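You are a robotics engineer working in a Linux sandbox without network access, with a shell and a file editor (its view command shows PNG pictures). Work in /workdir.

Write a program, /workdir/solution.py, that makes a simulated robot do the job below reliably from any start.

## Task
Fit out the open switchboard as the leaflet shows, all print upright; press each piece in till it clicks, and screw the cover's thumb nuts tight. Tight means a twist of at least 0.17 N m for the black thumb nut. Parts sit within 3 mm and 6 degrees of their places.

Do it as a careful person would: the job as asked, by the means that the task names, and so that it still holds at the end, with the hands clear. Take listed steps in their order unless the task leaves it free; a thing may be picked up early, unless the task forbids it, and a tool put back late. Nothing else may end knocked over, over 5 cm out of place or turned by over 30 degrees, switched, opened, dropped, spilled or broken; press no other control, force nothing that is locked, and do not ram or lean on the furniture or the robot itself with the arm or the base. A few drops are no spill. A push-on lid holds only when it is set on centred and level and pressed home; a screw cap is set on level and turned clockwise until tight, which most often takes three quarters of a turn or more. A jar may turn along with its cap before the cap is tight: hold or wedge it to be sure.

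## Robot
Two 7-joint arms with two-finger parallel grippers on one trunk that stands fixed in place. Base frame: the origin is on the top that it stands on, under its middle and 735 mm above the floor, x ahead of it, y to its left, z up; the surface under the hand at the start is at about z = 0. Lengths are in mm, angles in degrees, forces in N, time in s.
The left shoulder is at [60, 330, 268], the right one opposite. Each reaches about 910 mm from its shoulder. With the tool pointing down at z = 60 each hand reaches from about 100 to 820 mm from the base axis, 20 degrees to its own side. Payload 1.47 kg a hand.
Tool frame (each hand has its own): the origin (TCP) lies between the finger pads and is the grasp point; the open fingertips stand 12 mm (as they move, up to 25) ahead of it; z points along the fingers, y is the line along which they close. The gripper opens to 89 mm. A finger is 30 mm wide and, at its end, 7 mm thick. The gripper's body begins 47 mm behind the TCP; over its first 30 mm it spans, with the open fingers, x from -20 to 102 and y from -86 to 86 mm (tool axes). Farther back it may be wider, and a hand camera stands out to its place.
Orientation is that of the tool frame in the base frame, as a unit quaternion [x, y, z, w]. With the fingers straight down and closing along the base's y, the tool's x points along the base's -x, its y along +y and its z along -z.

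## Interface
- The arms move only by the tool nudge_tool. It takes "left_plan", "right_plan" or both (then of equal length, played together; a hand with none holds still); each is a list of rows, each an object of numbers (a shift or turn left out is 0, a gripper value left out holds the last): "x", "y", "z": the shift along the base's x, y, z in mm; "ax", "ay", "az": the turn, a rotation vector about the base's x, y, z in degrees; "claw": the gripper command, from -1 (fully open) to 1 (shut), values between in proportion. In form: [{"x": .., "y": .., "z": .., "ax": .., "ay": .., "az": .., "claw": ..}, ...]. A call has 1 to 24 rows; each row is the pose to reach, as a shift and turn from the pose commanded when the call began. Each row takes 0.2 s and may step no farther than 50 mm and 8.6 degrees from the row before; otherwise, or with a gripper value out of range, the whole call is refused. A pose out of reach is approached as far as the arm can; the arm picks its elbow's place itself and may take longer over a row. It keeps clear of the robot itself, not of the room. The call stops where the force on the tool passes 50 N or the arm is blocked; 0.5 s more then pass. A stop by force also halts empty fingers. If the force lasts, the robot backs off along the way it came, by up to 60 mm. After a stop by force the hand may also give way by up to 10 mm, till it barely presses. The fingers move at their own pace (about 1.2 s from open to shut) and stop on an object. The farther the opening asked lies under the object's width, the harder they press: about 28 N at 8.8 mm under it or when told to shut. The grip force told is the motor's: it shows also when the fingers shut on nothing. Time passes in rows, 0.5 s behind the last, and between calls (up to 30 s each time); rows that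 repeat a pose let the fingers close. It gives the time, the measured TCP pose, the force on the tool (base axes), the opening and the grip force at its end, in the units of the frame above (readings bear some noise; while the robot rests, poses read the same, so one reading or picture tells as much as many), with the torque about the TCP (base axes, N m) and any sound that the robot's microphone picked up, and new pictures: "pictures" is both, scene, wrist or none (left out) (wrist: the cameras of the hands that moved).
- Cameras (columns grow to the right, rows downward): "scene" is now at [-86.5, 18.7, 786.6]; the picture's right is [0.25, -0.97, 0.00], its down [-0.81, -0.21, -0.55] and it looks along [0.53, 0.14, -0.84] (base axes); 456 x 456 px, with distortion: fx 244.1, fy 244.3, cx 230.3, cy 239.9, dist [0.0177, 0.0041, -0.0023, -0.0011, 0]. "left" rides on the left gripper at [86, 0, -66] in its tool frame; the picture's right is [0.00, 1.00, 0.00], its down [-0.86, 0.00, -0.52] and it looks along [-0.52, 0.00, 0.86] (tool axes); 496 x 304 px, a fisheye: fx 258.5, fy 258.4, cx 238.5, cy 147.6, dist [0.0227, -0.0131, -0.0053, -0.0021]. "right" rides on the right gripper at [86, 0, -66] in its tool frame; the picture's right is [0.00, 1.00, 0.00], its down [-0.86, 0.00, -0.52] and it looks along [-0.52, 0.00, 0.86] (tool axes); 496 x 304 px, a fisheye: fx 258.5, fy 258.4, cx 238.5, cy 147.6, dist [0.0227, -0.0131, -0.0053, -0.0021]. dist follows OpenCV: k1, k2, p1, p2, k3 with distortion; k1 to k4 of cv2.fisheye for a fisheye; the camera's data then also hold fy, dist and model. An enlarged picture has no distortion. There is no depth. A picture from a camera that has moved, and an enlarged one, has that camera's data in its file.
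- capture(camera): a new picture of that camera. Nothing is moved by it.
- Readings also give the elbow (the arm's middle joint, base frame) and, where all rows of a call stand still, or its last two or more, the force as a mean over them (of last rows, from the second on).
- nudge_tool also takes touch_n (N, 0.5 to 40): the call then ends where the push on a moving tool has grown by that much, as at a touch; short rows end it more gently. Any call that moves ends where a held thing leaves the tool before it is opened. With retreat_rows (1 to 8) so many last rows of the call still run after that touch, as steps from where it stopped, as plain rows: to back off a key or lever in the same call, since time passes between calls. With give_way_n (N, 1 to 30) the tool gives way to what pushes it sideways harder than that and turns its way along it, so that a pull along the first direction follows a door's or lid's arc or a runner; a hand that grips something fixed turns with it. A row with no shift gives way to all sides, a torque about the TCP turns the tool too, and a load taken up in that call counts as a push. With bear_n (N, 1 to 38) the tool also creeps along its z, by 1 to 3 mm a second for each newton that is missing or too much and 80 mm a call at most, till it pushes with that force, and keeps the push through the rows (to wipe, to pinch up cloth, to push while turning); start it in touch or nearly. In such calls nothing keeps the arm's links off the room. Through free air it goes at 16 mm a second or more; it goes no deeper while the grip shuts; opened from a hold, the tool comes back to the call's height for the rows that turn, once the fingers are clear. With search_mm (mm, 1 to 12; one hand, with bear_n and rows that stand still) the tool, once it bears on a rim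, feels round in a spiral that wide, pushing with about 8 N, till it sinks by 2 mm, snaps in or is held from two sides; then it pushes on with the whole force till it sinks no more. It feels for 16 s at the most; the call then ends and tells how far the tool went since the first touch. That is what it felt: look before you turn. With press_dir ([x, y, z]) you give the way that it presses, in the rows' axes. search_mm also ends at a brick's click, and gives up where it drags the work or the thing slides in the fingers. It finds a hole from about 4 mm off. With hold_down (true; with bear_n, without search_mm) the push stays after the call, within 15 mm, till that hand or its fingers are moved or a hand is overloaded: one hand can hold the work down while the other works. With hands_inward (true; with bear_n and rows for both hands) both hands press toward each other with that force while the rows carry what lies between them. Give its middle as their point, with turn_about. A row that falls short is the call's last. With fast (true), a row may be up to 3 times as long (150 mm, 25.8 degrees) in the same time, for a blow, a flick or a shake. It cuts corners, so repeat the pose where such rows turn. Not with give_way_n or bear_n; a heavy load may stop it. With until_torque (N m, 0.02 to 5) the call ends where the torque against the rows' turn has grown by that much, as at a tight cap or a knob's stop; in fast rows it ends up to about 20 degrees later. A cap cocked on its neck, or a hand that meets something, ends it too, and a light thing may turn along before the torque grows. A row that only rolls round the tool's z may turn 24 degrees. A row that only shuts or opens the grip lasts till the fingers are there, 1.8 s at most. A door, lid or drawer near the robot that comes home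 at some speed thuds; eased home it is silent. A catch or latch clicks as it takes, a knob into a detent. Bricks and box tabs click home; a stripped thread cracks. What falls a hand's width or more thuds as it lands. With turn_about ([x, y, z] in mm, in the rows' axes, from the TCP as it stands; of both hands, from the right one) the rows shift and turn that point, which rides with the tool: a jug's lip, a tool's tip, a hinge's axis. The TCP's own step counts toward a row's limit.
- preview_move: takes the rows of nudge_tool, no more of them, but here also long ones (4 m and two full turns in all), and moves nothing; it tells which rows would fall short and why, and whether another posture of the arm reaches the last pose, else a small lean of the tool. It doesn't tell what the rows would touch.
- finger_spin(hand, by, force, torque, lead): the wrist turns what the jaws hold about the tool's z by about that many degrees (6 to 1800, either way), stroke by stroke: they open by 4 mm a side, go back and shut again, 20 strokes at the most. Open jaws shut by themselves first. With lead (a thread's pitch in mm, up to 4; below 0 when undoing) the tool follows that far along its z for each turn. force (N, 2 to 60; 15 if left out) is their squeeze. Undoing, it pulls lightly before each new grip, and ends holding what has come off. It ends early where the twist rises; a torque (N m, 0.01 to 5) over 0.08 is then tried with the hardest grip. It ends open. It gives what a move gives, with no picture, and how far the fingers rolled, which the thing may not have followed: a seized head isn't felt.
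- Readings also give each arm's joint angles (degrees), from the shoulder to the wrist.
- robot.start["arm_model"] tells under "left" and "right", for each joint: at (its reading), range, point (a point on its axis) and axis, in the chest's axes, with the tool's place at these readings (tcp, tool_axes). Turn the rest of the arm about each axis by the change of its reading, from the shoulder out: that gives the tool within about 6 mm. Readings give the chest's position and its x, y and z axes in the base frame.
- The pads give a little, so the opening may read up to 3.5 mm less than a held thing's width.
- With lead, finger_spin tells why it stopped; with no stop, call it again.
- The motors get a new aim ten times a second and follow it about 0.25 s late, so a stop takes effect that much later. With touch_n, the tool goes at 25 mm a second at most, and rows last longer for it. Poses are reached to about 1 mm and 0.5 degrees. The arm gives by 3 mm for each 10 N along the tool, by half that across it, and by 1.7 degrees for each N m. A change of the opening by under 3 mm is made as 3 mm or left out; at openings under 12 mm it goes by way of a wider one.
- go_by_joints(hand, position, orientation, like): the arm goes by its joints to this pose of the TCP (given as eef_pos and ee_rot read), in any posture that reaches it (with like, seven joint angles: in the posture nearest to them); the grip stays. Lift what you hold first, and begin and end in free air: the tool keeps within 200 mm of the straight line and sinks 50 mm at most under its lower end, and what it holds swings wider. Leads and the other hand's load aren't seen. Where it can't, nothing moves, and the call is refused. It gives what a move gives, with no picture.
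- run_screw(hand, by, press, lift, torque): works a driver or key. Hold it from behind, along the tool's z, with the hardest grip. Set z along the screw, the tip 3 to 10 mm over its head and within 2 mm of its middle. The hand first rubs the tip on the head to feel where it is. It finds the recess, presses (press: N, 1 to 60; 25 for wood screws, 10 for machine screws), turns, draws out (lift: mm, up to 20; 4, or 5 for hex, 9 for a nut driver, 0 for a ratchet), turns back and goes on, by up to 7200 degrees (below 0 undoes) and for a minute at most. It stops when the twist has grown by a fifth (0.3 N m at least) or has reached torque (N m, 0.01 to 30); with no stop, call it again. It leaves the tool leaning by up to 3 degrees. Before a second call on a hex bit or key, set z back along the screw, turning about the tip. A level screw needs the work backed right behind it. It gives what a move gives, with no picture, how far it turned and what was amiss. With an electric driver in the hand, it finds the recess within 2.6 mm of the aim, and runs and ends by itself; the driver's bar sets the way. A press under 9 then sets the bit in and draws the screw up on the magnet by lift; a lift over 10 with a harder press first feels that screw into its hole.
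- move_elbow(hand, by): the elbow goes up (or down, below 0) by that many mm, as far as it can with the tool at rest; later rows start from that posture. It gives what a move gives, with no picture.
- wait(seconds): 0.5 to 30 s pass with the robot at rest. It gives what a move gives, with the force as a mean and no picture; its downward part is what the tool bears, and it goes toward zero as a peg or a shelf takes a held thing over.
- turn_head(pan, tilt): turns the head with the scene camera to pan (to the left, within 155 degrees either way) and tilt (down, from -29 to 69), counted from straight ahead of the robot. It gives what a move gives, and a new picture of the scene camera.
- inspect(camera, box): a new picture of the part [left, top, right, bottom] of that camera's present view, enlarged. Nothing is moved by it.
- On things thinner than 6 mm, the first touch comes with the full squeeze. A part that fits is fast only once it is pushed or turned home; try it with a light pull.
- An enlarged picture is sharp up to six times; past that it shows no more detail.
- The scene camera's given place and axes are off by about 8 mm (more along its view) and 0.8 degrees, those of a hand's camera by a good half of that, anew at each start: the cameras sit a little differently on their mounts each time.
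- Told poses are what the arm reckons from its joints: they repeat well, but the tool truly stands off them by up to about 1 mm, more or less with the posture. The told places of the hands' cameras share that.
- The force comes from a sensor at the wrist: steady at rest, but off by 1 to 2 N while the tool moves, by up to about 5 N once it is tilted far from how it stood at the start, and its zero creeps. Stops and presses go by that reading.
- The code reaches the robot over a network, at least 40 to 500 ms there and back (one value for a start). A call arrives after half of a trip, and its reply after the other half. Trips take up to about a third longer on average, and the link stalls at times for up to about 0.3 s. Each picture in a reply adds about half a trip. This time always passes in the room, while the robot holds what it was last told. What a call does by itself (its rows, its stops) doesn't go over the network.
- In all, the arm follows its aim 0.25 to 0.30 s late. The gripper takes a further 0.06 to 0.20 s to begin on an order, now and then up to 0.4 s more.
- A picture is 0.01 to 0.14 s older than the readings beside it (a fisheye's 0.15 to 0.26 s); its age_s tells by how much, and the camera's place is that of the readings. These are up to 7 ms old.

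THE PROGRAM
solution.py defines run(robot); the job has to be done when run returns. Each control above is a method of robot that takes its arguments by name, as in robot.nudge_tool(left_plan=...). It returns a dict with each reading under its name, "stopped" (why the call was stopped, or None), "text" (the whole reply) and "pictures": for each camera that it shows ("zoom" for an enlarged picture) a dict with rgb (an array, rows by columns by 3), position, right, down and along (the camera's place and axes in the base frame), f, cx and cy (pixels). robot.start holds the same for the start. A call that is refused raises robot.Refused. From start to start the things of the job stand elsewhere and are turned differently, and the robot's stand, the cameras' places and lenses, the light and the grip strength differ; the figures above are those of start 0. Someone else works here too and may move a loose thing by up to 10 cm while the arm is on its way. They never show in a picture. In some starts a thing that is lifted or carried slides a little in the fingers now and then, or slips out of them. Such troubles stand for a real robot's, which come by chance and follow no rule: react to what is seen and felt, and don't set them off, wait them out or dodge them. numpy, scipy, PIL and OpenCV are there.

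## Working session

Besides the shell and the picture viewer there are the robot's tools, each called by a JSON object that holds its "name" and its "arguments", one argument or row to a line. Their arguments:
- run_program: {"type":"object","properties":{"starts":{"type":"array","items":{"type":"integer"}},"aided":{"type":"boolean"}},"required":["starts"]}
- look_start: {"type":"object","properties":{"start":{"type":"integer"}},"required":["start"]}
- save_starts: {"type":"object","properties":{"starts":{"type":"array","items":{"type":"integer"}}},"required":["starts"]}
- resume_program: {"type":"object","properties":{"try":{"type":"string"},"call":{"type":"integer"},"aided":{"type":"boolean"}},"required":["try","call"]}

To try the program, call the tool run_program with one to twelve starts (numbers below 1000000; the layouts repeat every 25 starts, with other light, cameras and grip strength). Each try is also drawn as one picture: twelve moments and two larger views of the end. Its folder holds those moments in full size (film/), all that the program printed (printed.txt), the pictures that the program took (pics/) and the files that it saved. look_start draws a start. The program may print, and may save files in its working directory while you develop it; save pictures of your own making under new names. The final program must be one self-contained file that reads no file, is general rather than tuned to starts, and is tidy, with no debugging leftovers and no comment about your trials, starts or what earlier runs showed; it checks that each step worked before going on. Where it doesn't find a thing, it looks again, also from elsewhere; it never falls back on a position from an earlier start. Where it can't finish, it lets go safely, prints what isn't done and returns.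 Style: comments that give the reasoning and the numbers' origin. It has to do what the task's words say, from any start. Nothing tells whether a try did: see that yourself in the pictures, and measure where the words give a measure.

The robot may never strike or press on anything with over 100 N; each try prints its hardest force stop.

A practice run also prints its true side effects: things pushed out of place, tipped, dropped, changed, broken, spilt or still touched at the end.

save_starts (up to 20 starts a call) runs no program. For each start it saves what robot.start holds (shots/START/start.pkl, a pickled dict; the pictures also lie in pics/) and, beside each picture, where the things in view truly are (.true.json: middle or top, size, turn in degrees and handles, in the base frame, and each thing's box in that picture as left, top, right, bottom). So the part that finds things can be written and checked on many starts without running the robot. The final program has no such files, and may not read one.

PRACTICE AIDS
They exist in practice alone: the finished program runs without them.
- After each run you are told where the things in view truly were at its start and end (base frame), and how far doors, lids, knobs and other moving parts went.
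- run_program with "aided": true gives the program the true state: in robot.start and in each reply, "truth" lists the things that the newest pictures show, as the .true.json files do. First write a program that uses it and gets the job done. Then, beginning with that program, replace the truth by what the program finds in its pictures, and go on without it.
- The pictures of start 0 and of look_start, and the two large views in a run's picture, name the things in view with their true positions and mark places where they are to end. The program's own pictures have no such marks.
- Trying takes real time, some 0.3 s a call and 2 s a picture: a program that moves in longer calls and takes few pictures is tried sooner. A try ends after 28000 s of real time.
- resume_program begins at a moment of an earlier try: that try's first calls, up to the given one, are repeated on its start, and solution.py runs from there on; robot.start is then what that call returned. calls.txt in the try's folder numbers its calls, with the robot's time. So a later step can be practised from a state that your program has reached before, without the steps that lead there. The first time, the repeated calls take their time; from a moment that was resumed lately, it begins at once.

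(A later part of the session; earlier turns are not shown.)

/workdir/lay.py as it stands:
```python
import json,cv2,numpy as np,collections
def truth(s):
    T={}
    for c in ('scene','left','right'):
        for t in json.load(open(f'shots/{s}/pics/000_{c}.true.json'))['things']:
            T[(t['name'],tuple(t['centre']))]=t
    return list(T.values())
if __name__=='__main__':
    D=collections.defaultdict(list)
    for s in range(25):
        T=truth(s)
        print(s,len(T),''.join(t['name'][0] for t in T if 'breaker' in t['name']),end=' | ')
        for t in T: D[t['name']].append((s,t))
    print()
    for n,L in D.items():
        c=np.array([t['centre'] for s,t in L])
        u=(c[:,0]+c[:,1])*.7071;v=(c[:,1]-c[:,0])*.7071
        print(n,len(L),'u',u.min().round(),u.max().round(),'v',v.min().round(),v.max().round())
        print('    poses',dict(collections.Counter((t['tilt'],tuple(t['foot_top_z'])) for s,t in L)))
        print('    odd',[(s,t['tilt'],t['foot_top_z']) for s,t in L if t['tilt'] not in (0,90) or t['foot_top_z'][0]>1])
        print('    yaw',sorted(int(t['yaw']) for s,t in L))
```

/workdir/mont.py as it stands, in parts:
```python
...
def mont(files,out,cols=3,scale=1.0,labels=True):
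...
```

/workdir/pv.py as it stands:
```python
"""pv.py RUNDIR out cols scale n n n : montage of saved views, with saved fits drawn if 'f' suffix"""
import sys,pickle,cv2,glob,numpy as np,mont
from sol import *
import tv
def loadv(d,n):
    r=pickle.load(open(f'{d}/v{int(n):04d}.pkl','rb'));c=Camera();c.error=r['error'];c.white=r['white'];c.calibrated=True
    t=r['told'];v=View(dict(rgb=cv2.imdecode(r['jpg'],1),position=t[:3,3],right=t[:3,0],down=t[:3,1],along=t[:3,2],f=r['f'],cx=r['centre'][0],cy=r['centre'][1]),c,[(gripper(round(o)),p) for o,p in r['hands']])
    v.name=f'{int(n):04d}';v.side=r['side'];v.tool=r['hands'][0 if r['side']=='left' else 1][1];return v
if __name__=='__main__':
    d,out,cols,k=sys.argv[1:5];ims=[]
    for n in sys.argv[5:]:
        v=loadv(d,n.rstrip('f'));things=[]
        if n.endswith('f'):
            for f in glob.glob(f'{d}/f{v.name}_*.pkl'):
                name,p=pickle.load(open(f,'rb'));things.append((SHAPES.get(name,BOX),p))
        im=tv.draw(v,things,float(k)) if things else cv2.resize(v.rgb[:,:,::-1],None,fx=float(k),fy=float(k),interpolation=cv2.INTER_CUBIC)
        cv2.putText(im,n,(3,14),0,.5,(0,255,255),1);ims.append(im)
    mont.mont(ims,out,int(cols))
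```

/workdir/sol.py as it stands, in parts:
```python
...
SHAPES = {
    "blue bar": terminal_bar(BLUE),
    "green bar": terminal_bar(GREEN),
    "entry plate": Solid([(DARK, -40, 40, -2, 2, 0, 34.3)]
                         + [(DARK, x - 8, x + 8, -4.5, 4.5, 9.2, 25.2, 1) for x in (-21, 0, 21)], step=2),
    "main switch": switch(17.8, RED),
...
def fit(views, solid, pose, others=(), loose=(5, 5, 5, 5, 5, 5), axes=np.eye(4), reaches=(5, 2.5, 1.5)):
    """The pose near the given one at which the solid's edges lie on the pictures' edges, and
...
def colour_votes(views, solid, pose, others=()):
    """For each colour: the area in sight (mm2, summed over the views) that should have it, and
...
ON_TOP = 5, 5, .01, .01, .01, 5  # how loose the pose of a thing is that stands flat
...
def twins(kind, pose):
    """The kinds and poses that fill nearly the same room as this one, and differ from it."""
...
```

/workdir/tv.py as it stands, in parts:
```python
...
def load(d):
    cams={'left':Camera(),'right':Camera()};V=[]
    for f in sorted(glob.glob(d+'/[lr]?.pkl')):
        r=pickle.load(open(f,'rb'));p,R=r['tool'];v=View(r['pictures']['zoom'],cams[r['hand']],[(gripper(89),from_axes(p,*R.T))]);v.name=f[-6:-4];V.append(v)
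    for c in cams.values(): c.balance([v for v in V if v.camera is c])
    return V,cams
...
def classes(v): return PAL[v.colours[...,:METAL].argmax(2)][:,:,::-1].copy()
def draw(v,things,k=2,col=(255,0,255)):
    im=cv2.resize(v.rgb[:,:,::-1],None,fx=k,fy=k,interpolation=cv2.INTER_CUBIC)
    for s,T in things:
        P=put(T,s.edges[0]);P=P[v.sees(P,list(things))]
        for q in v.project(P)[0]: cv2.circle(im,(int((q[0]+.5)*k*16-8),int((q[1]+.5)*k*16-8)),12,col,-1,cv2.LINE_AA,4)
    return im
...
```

View /workdir/v/a.png

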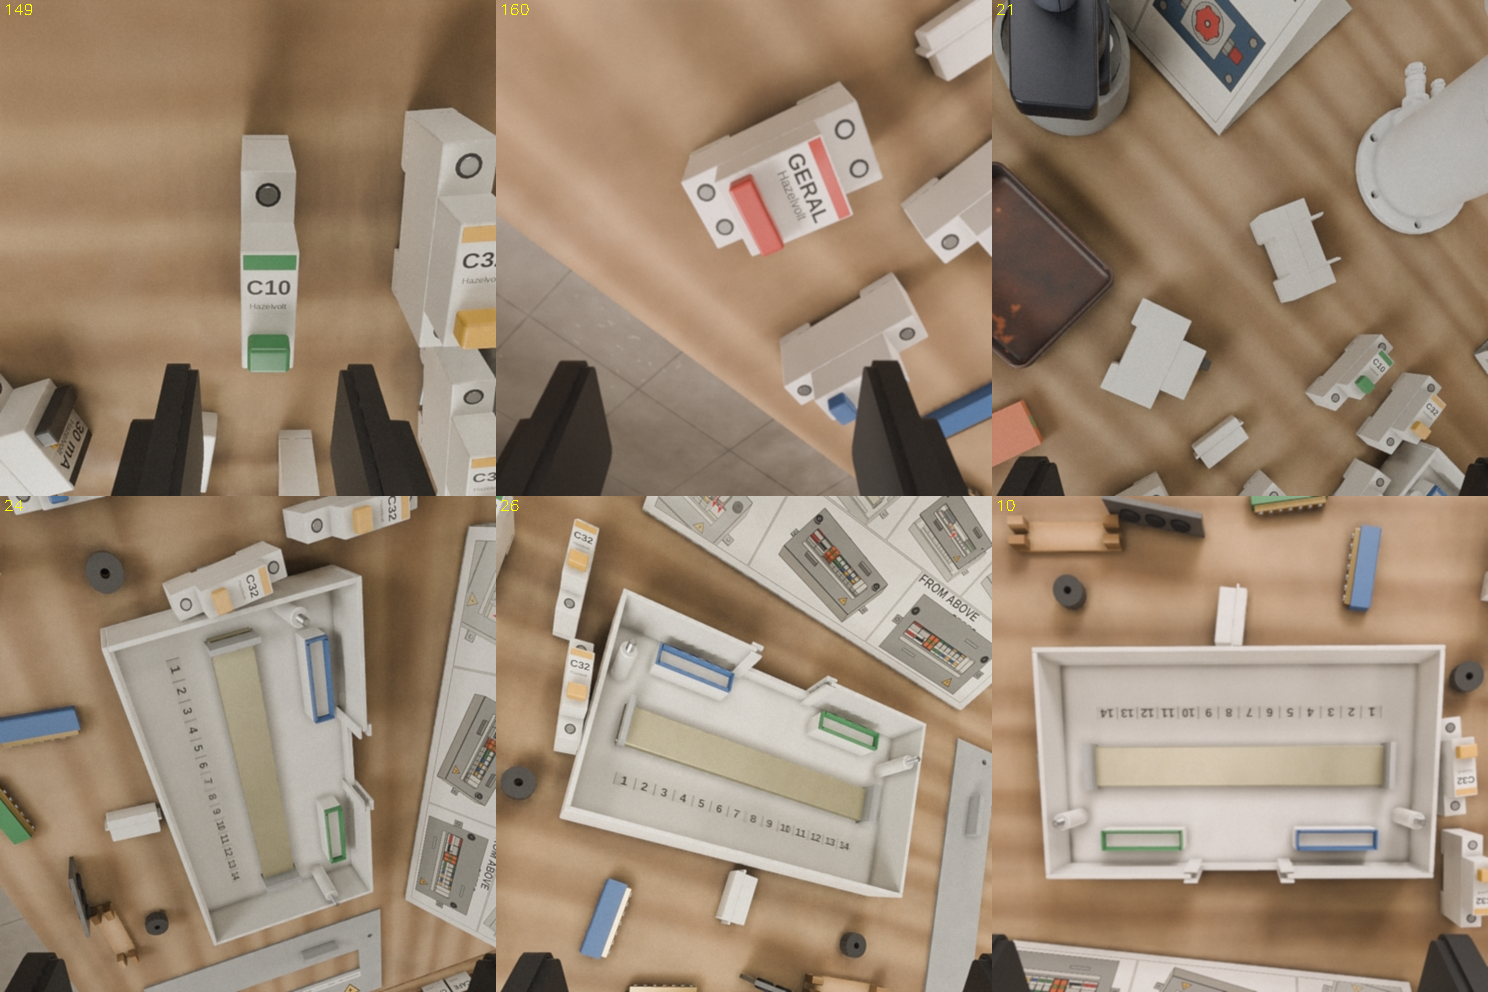

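```bash
cd /workdir && grep -n 'check main' runs/018_start8/printed.txt; python3 pv.py runs/018_start8 v/a.png 3 1 42 45 47 58f 64 73; python3 pv.py runs/018_start0 v/b.png 3 1 41 43 45 55f 61 70
```

```text
76:[80]    check main switch 0.92 col 0.88 [ 0.2  1.  -0. ] [0.  0.  0.6]
113:[106]    check main switch 0.79 col 0.58 [-7.2 -2.5  6.1] [ 0.5 -2.7 -0.6]
151:[132]    check main switch 0.15 col 0.75 [-0.1 -1.2  0. ] [-0.  -0.   0.9]
258:[211]    check main switch 0.70 col 0.94 [-0.1  0.2  0. ] [-0.  -0.  -0.1]
287:[237]    check main switch 0.70 col 0.96 [-0.1  0.2  0. ] [-0.  -0.   0.1]
316:[263]    check main switch 0.70 col 0.95 [0.1 0.2 0. ] [-0.  -0.   0.1]
345:[289]    check main switch 0.70 col 0.96 [-0.6 -0.2  0. ] [-0.   0.  -0.1]
374:[315]    check main switch 0.70 col 0.95 [ 0.4 -0.   0. ] [-0. -0. -0.]
```

View /workdir/v/a.png

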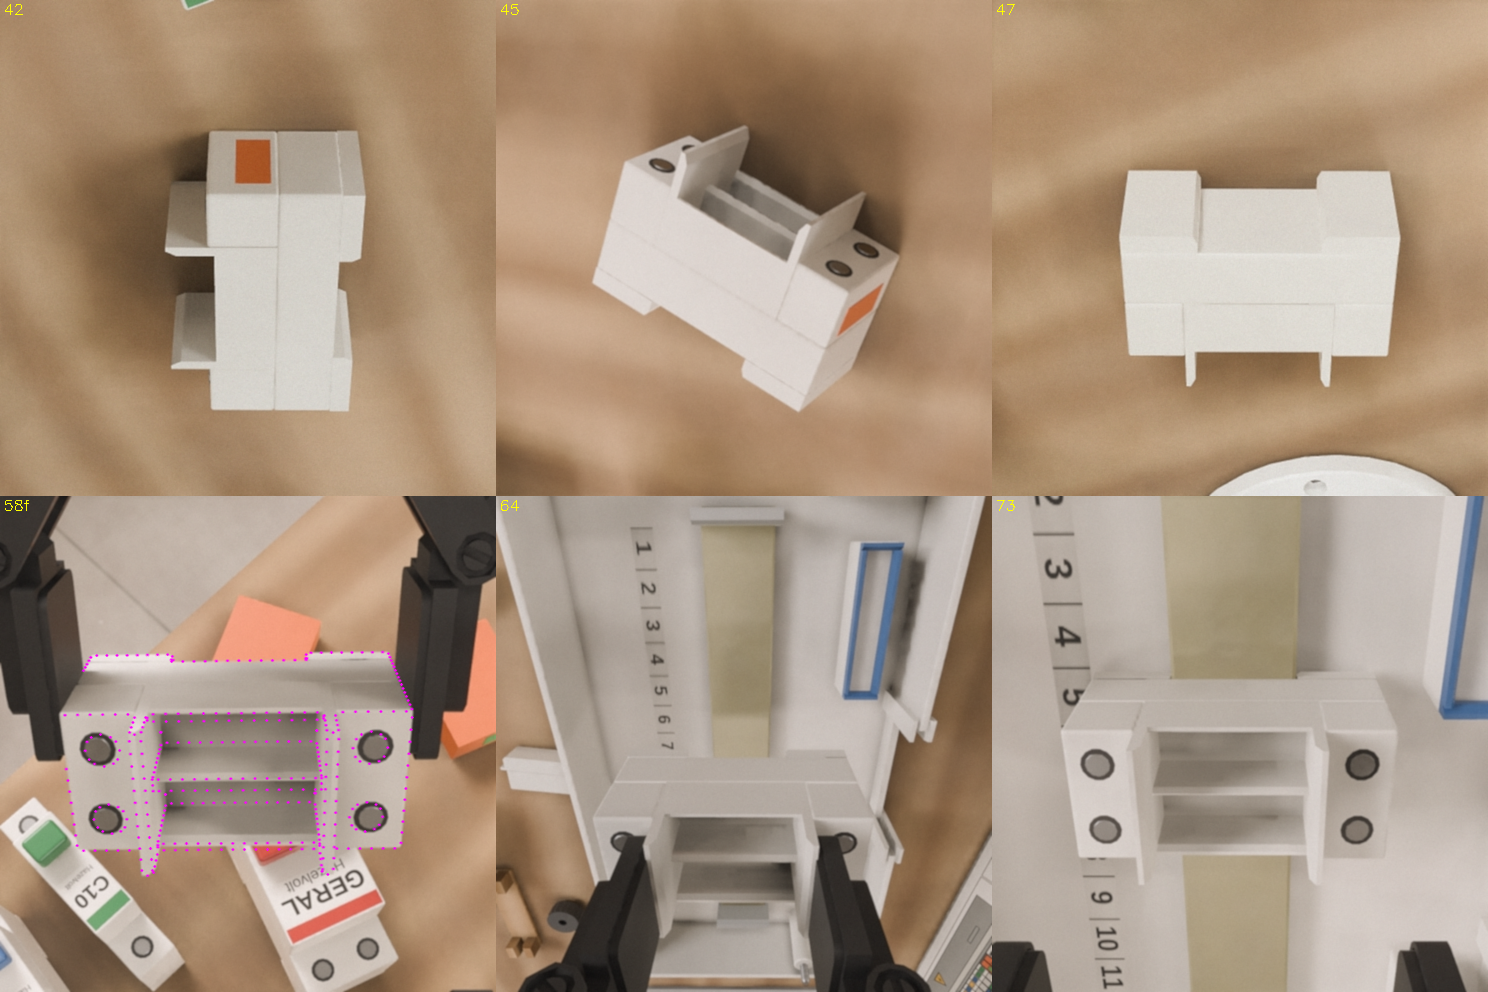

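```bash
cd /workdir && cat > t16.py <<'E'
from pv import *
import tv
st=pickle.load(open('runs/018_start8/s0039.pkl','rb'))
k,pose,*_=next(p for p in st['loose'] if p[0]=='surge base');S=SHAPES[k];ims=[]
for n in (42,45):
    v=loadv('runs/018_start8',n)
    for kk,tw in twins(k,pose):
        q,e=fit([v],S,tw,[],ON_TOP,reaches=(4,2.5,1.5));due,met=colour_votes([v],S,q,[])
        print(n,e,due.round(),met.round())
        ims.append(tv.draw(v,[(S,q)],1))
    ims.append(tv.classes(v))
v=loadv('runs/018_start8',42);print(v.rgb[160,252],v.camera.white, np.log((v.rgb[160,252]/v.camera.white+.03)/1.03)@np.float32([[1 / 3, 1, 0], [1 / 3, -1, -1], [1 / 3, 0, 1]]))
v=loadv('runs/018_start8',45);print(v.rgb[308,364],v.camera.white, np.log((v.rgb[308,364]/v.camera.white+.03)/1.03)@np.float32([[1 / 3, 1, 0], [1 / 3, -1, -1], [1 / 3, 0, 1]]))
mont.mont(ims,'v/a.png',3)
E
python3 t16.py
```

```text
42 0.8594373356991891 [   0. 4022.    0.    0.    0.    0.    0.    0.    0.    0.    0.] [   0. 3844.    0.    0.    0.    0.    0.    0.    0.    0.    0.]
42 0.7757636194199599 [   0. 3947.    0.  101.    0.    0.    0.    0.    0.    0.    0.] [   0. 3819.    0.   76.    0.    0.    0.    0.    0.    0.    0.]
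45 0.6105773731656687 [   0. 4326.    0.    0.    0.    0.    0.    0.    0.    0.   86.] [   0. 4162.    0.    0.    0.    0.    0.    0.    0.    0.   43.]
45 0.5824814253610101 [   0. 4292.    0.   47.    0.    0.    0.    0.    0.    0.   86.] [   0. 4157.    0.   35.    0.    0.    0.    0.    0.    0.   43.]
[166  83  35] [200.38 195.93 188.13] [-0.85  0.64 -0.74]
[186 101  57] [212.34 203.21 196.9 ] [-0.66  0.54 -0.5 ]
```

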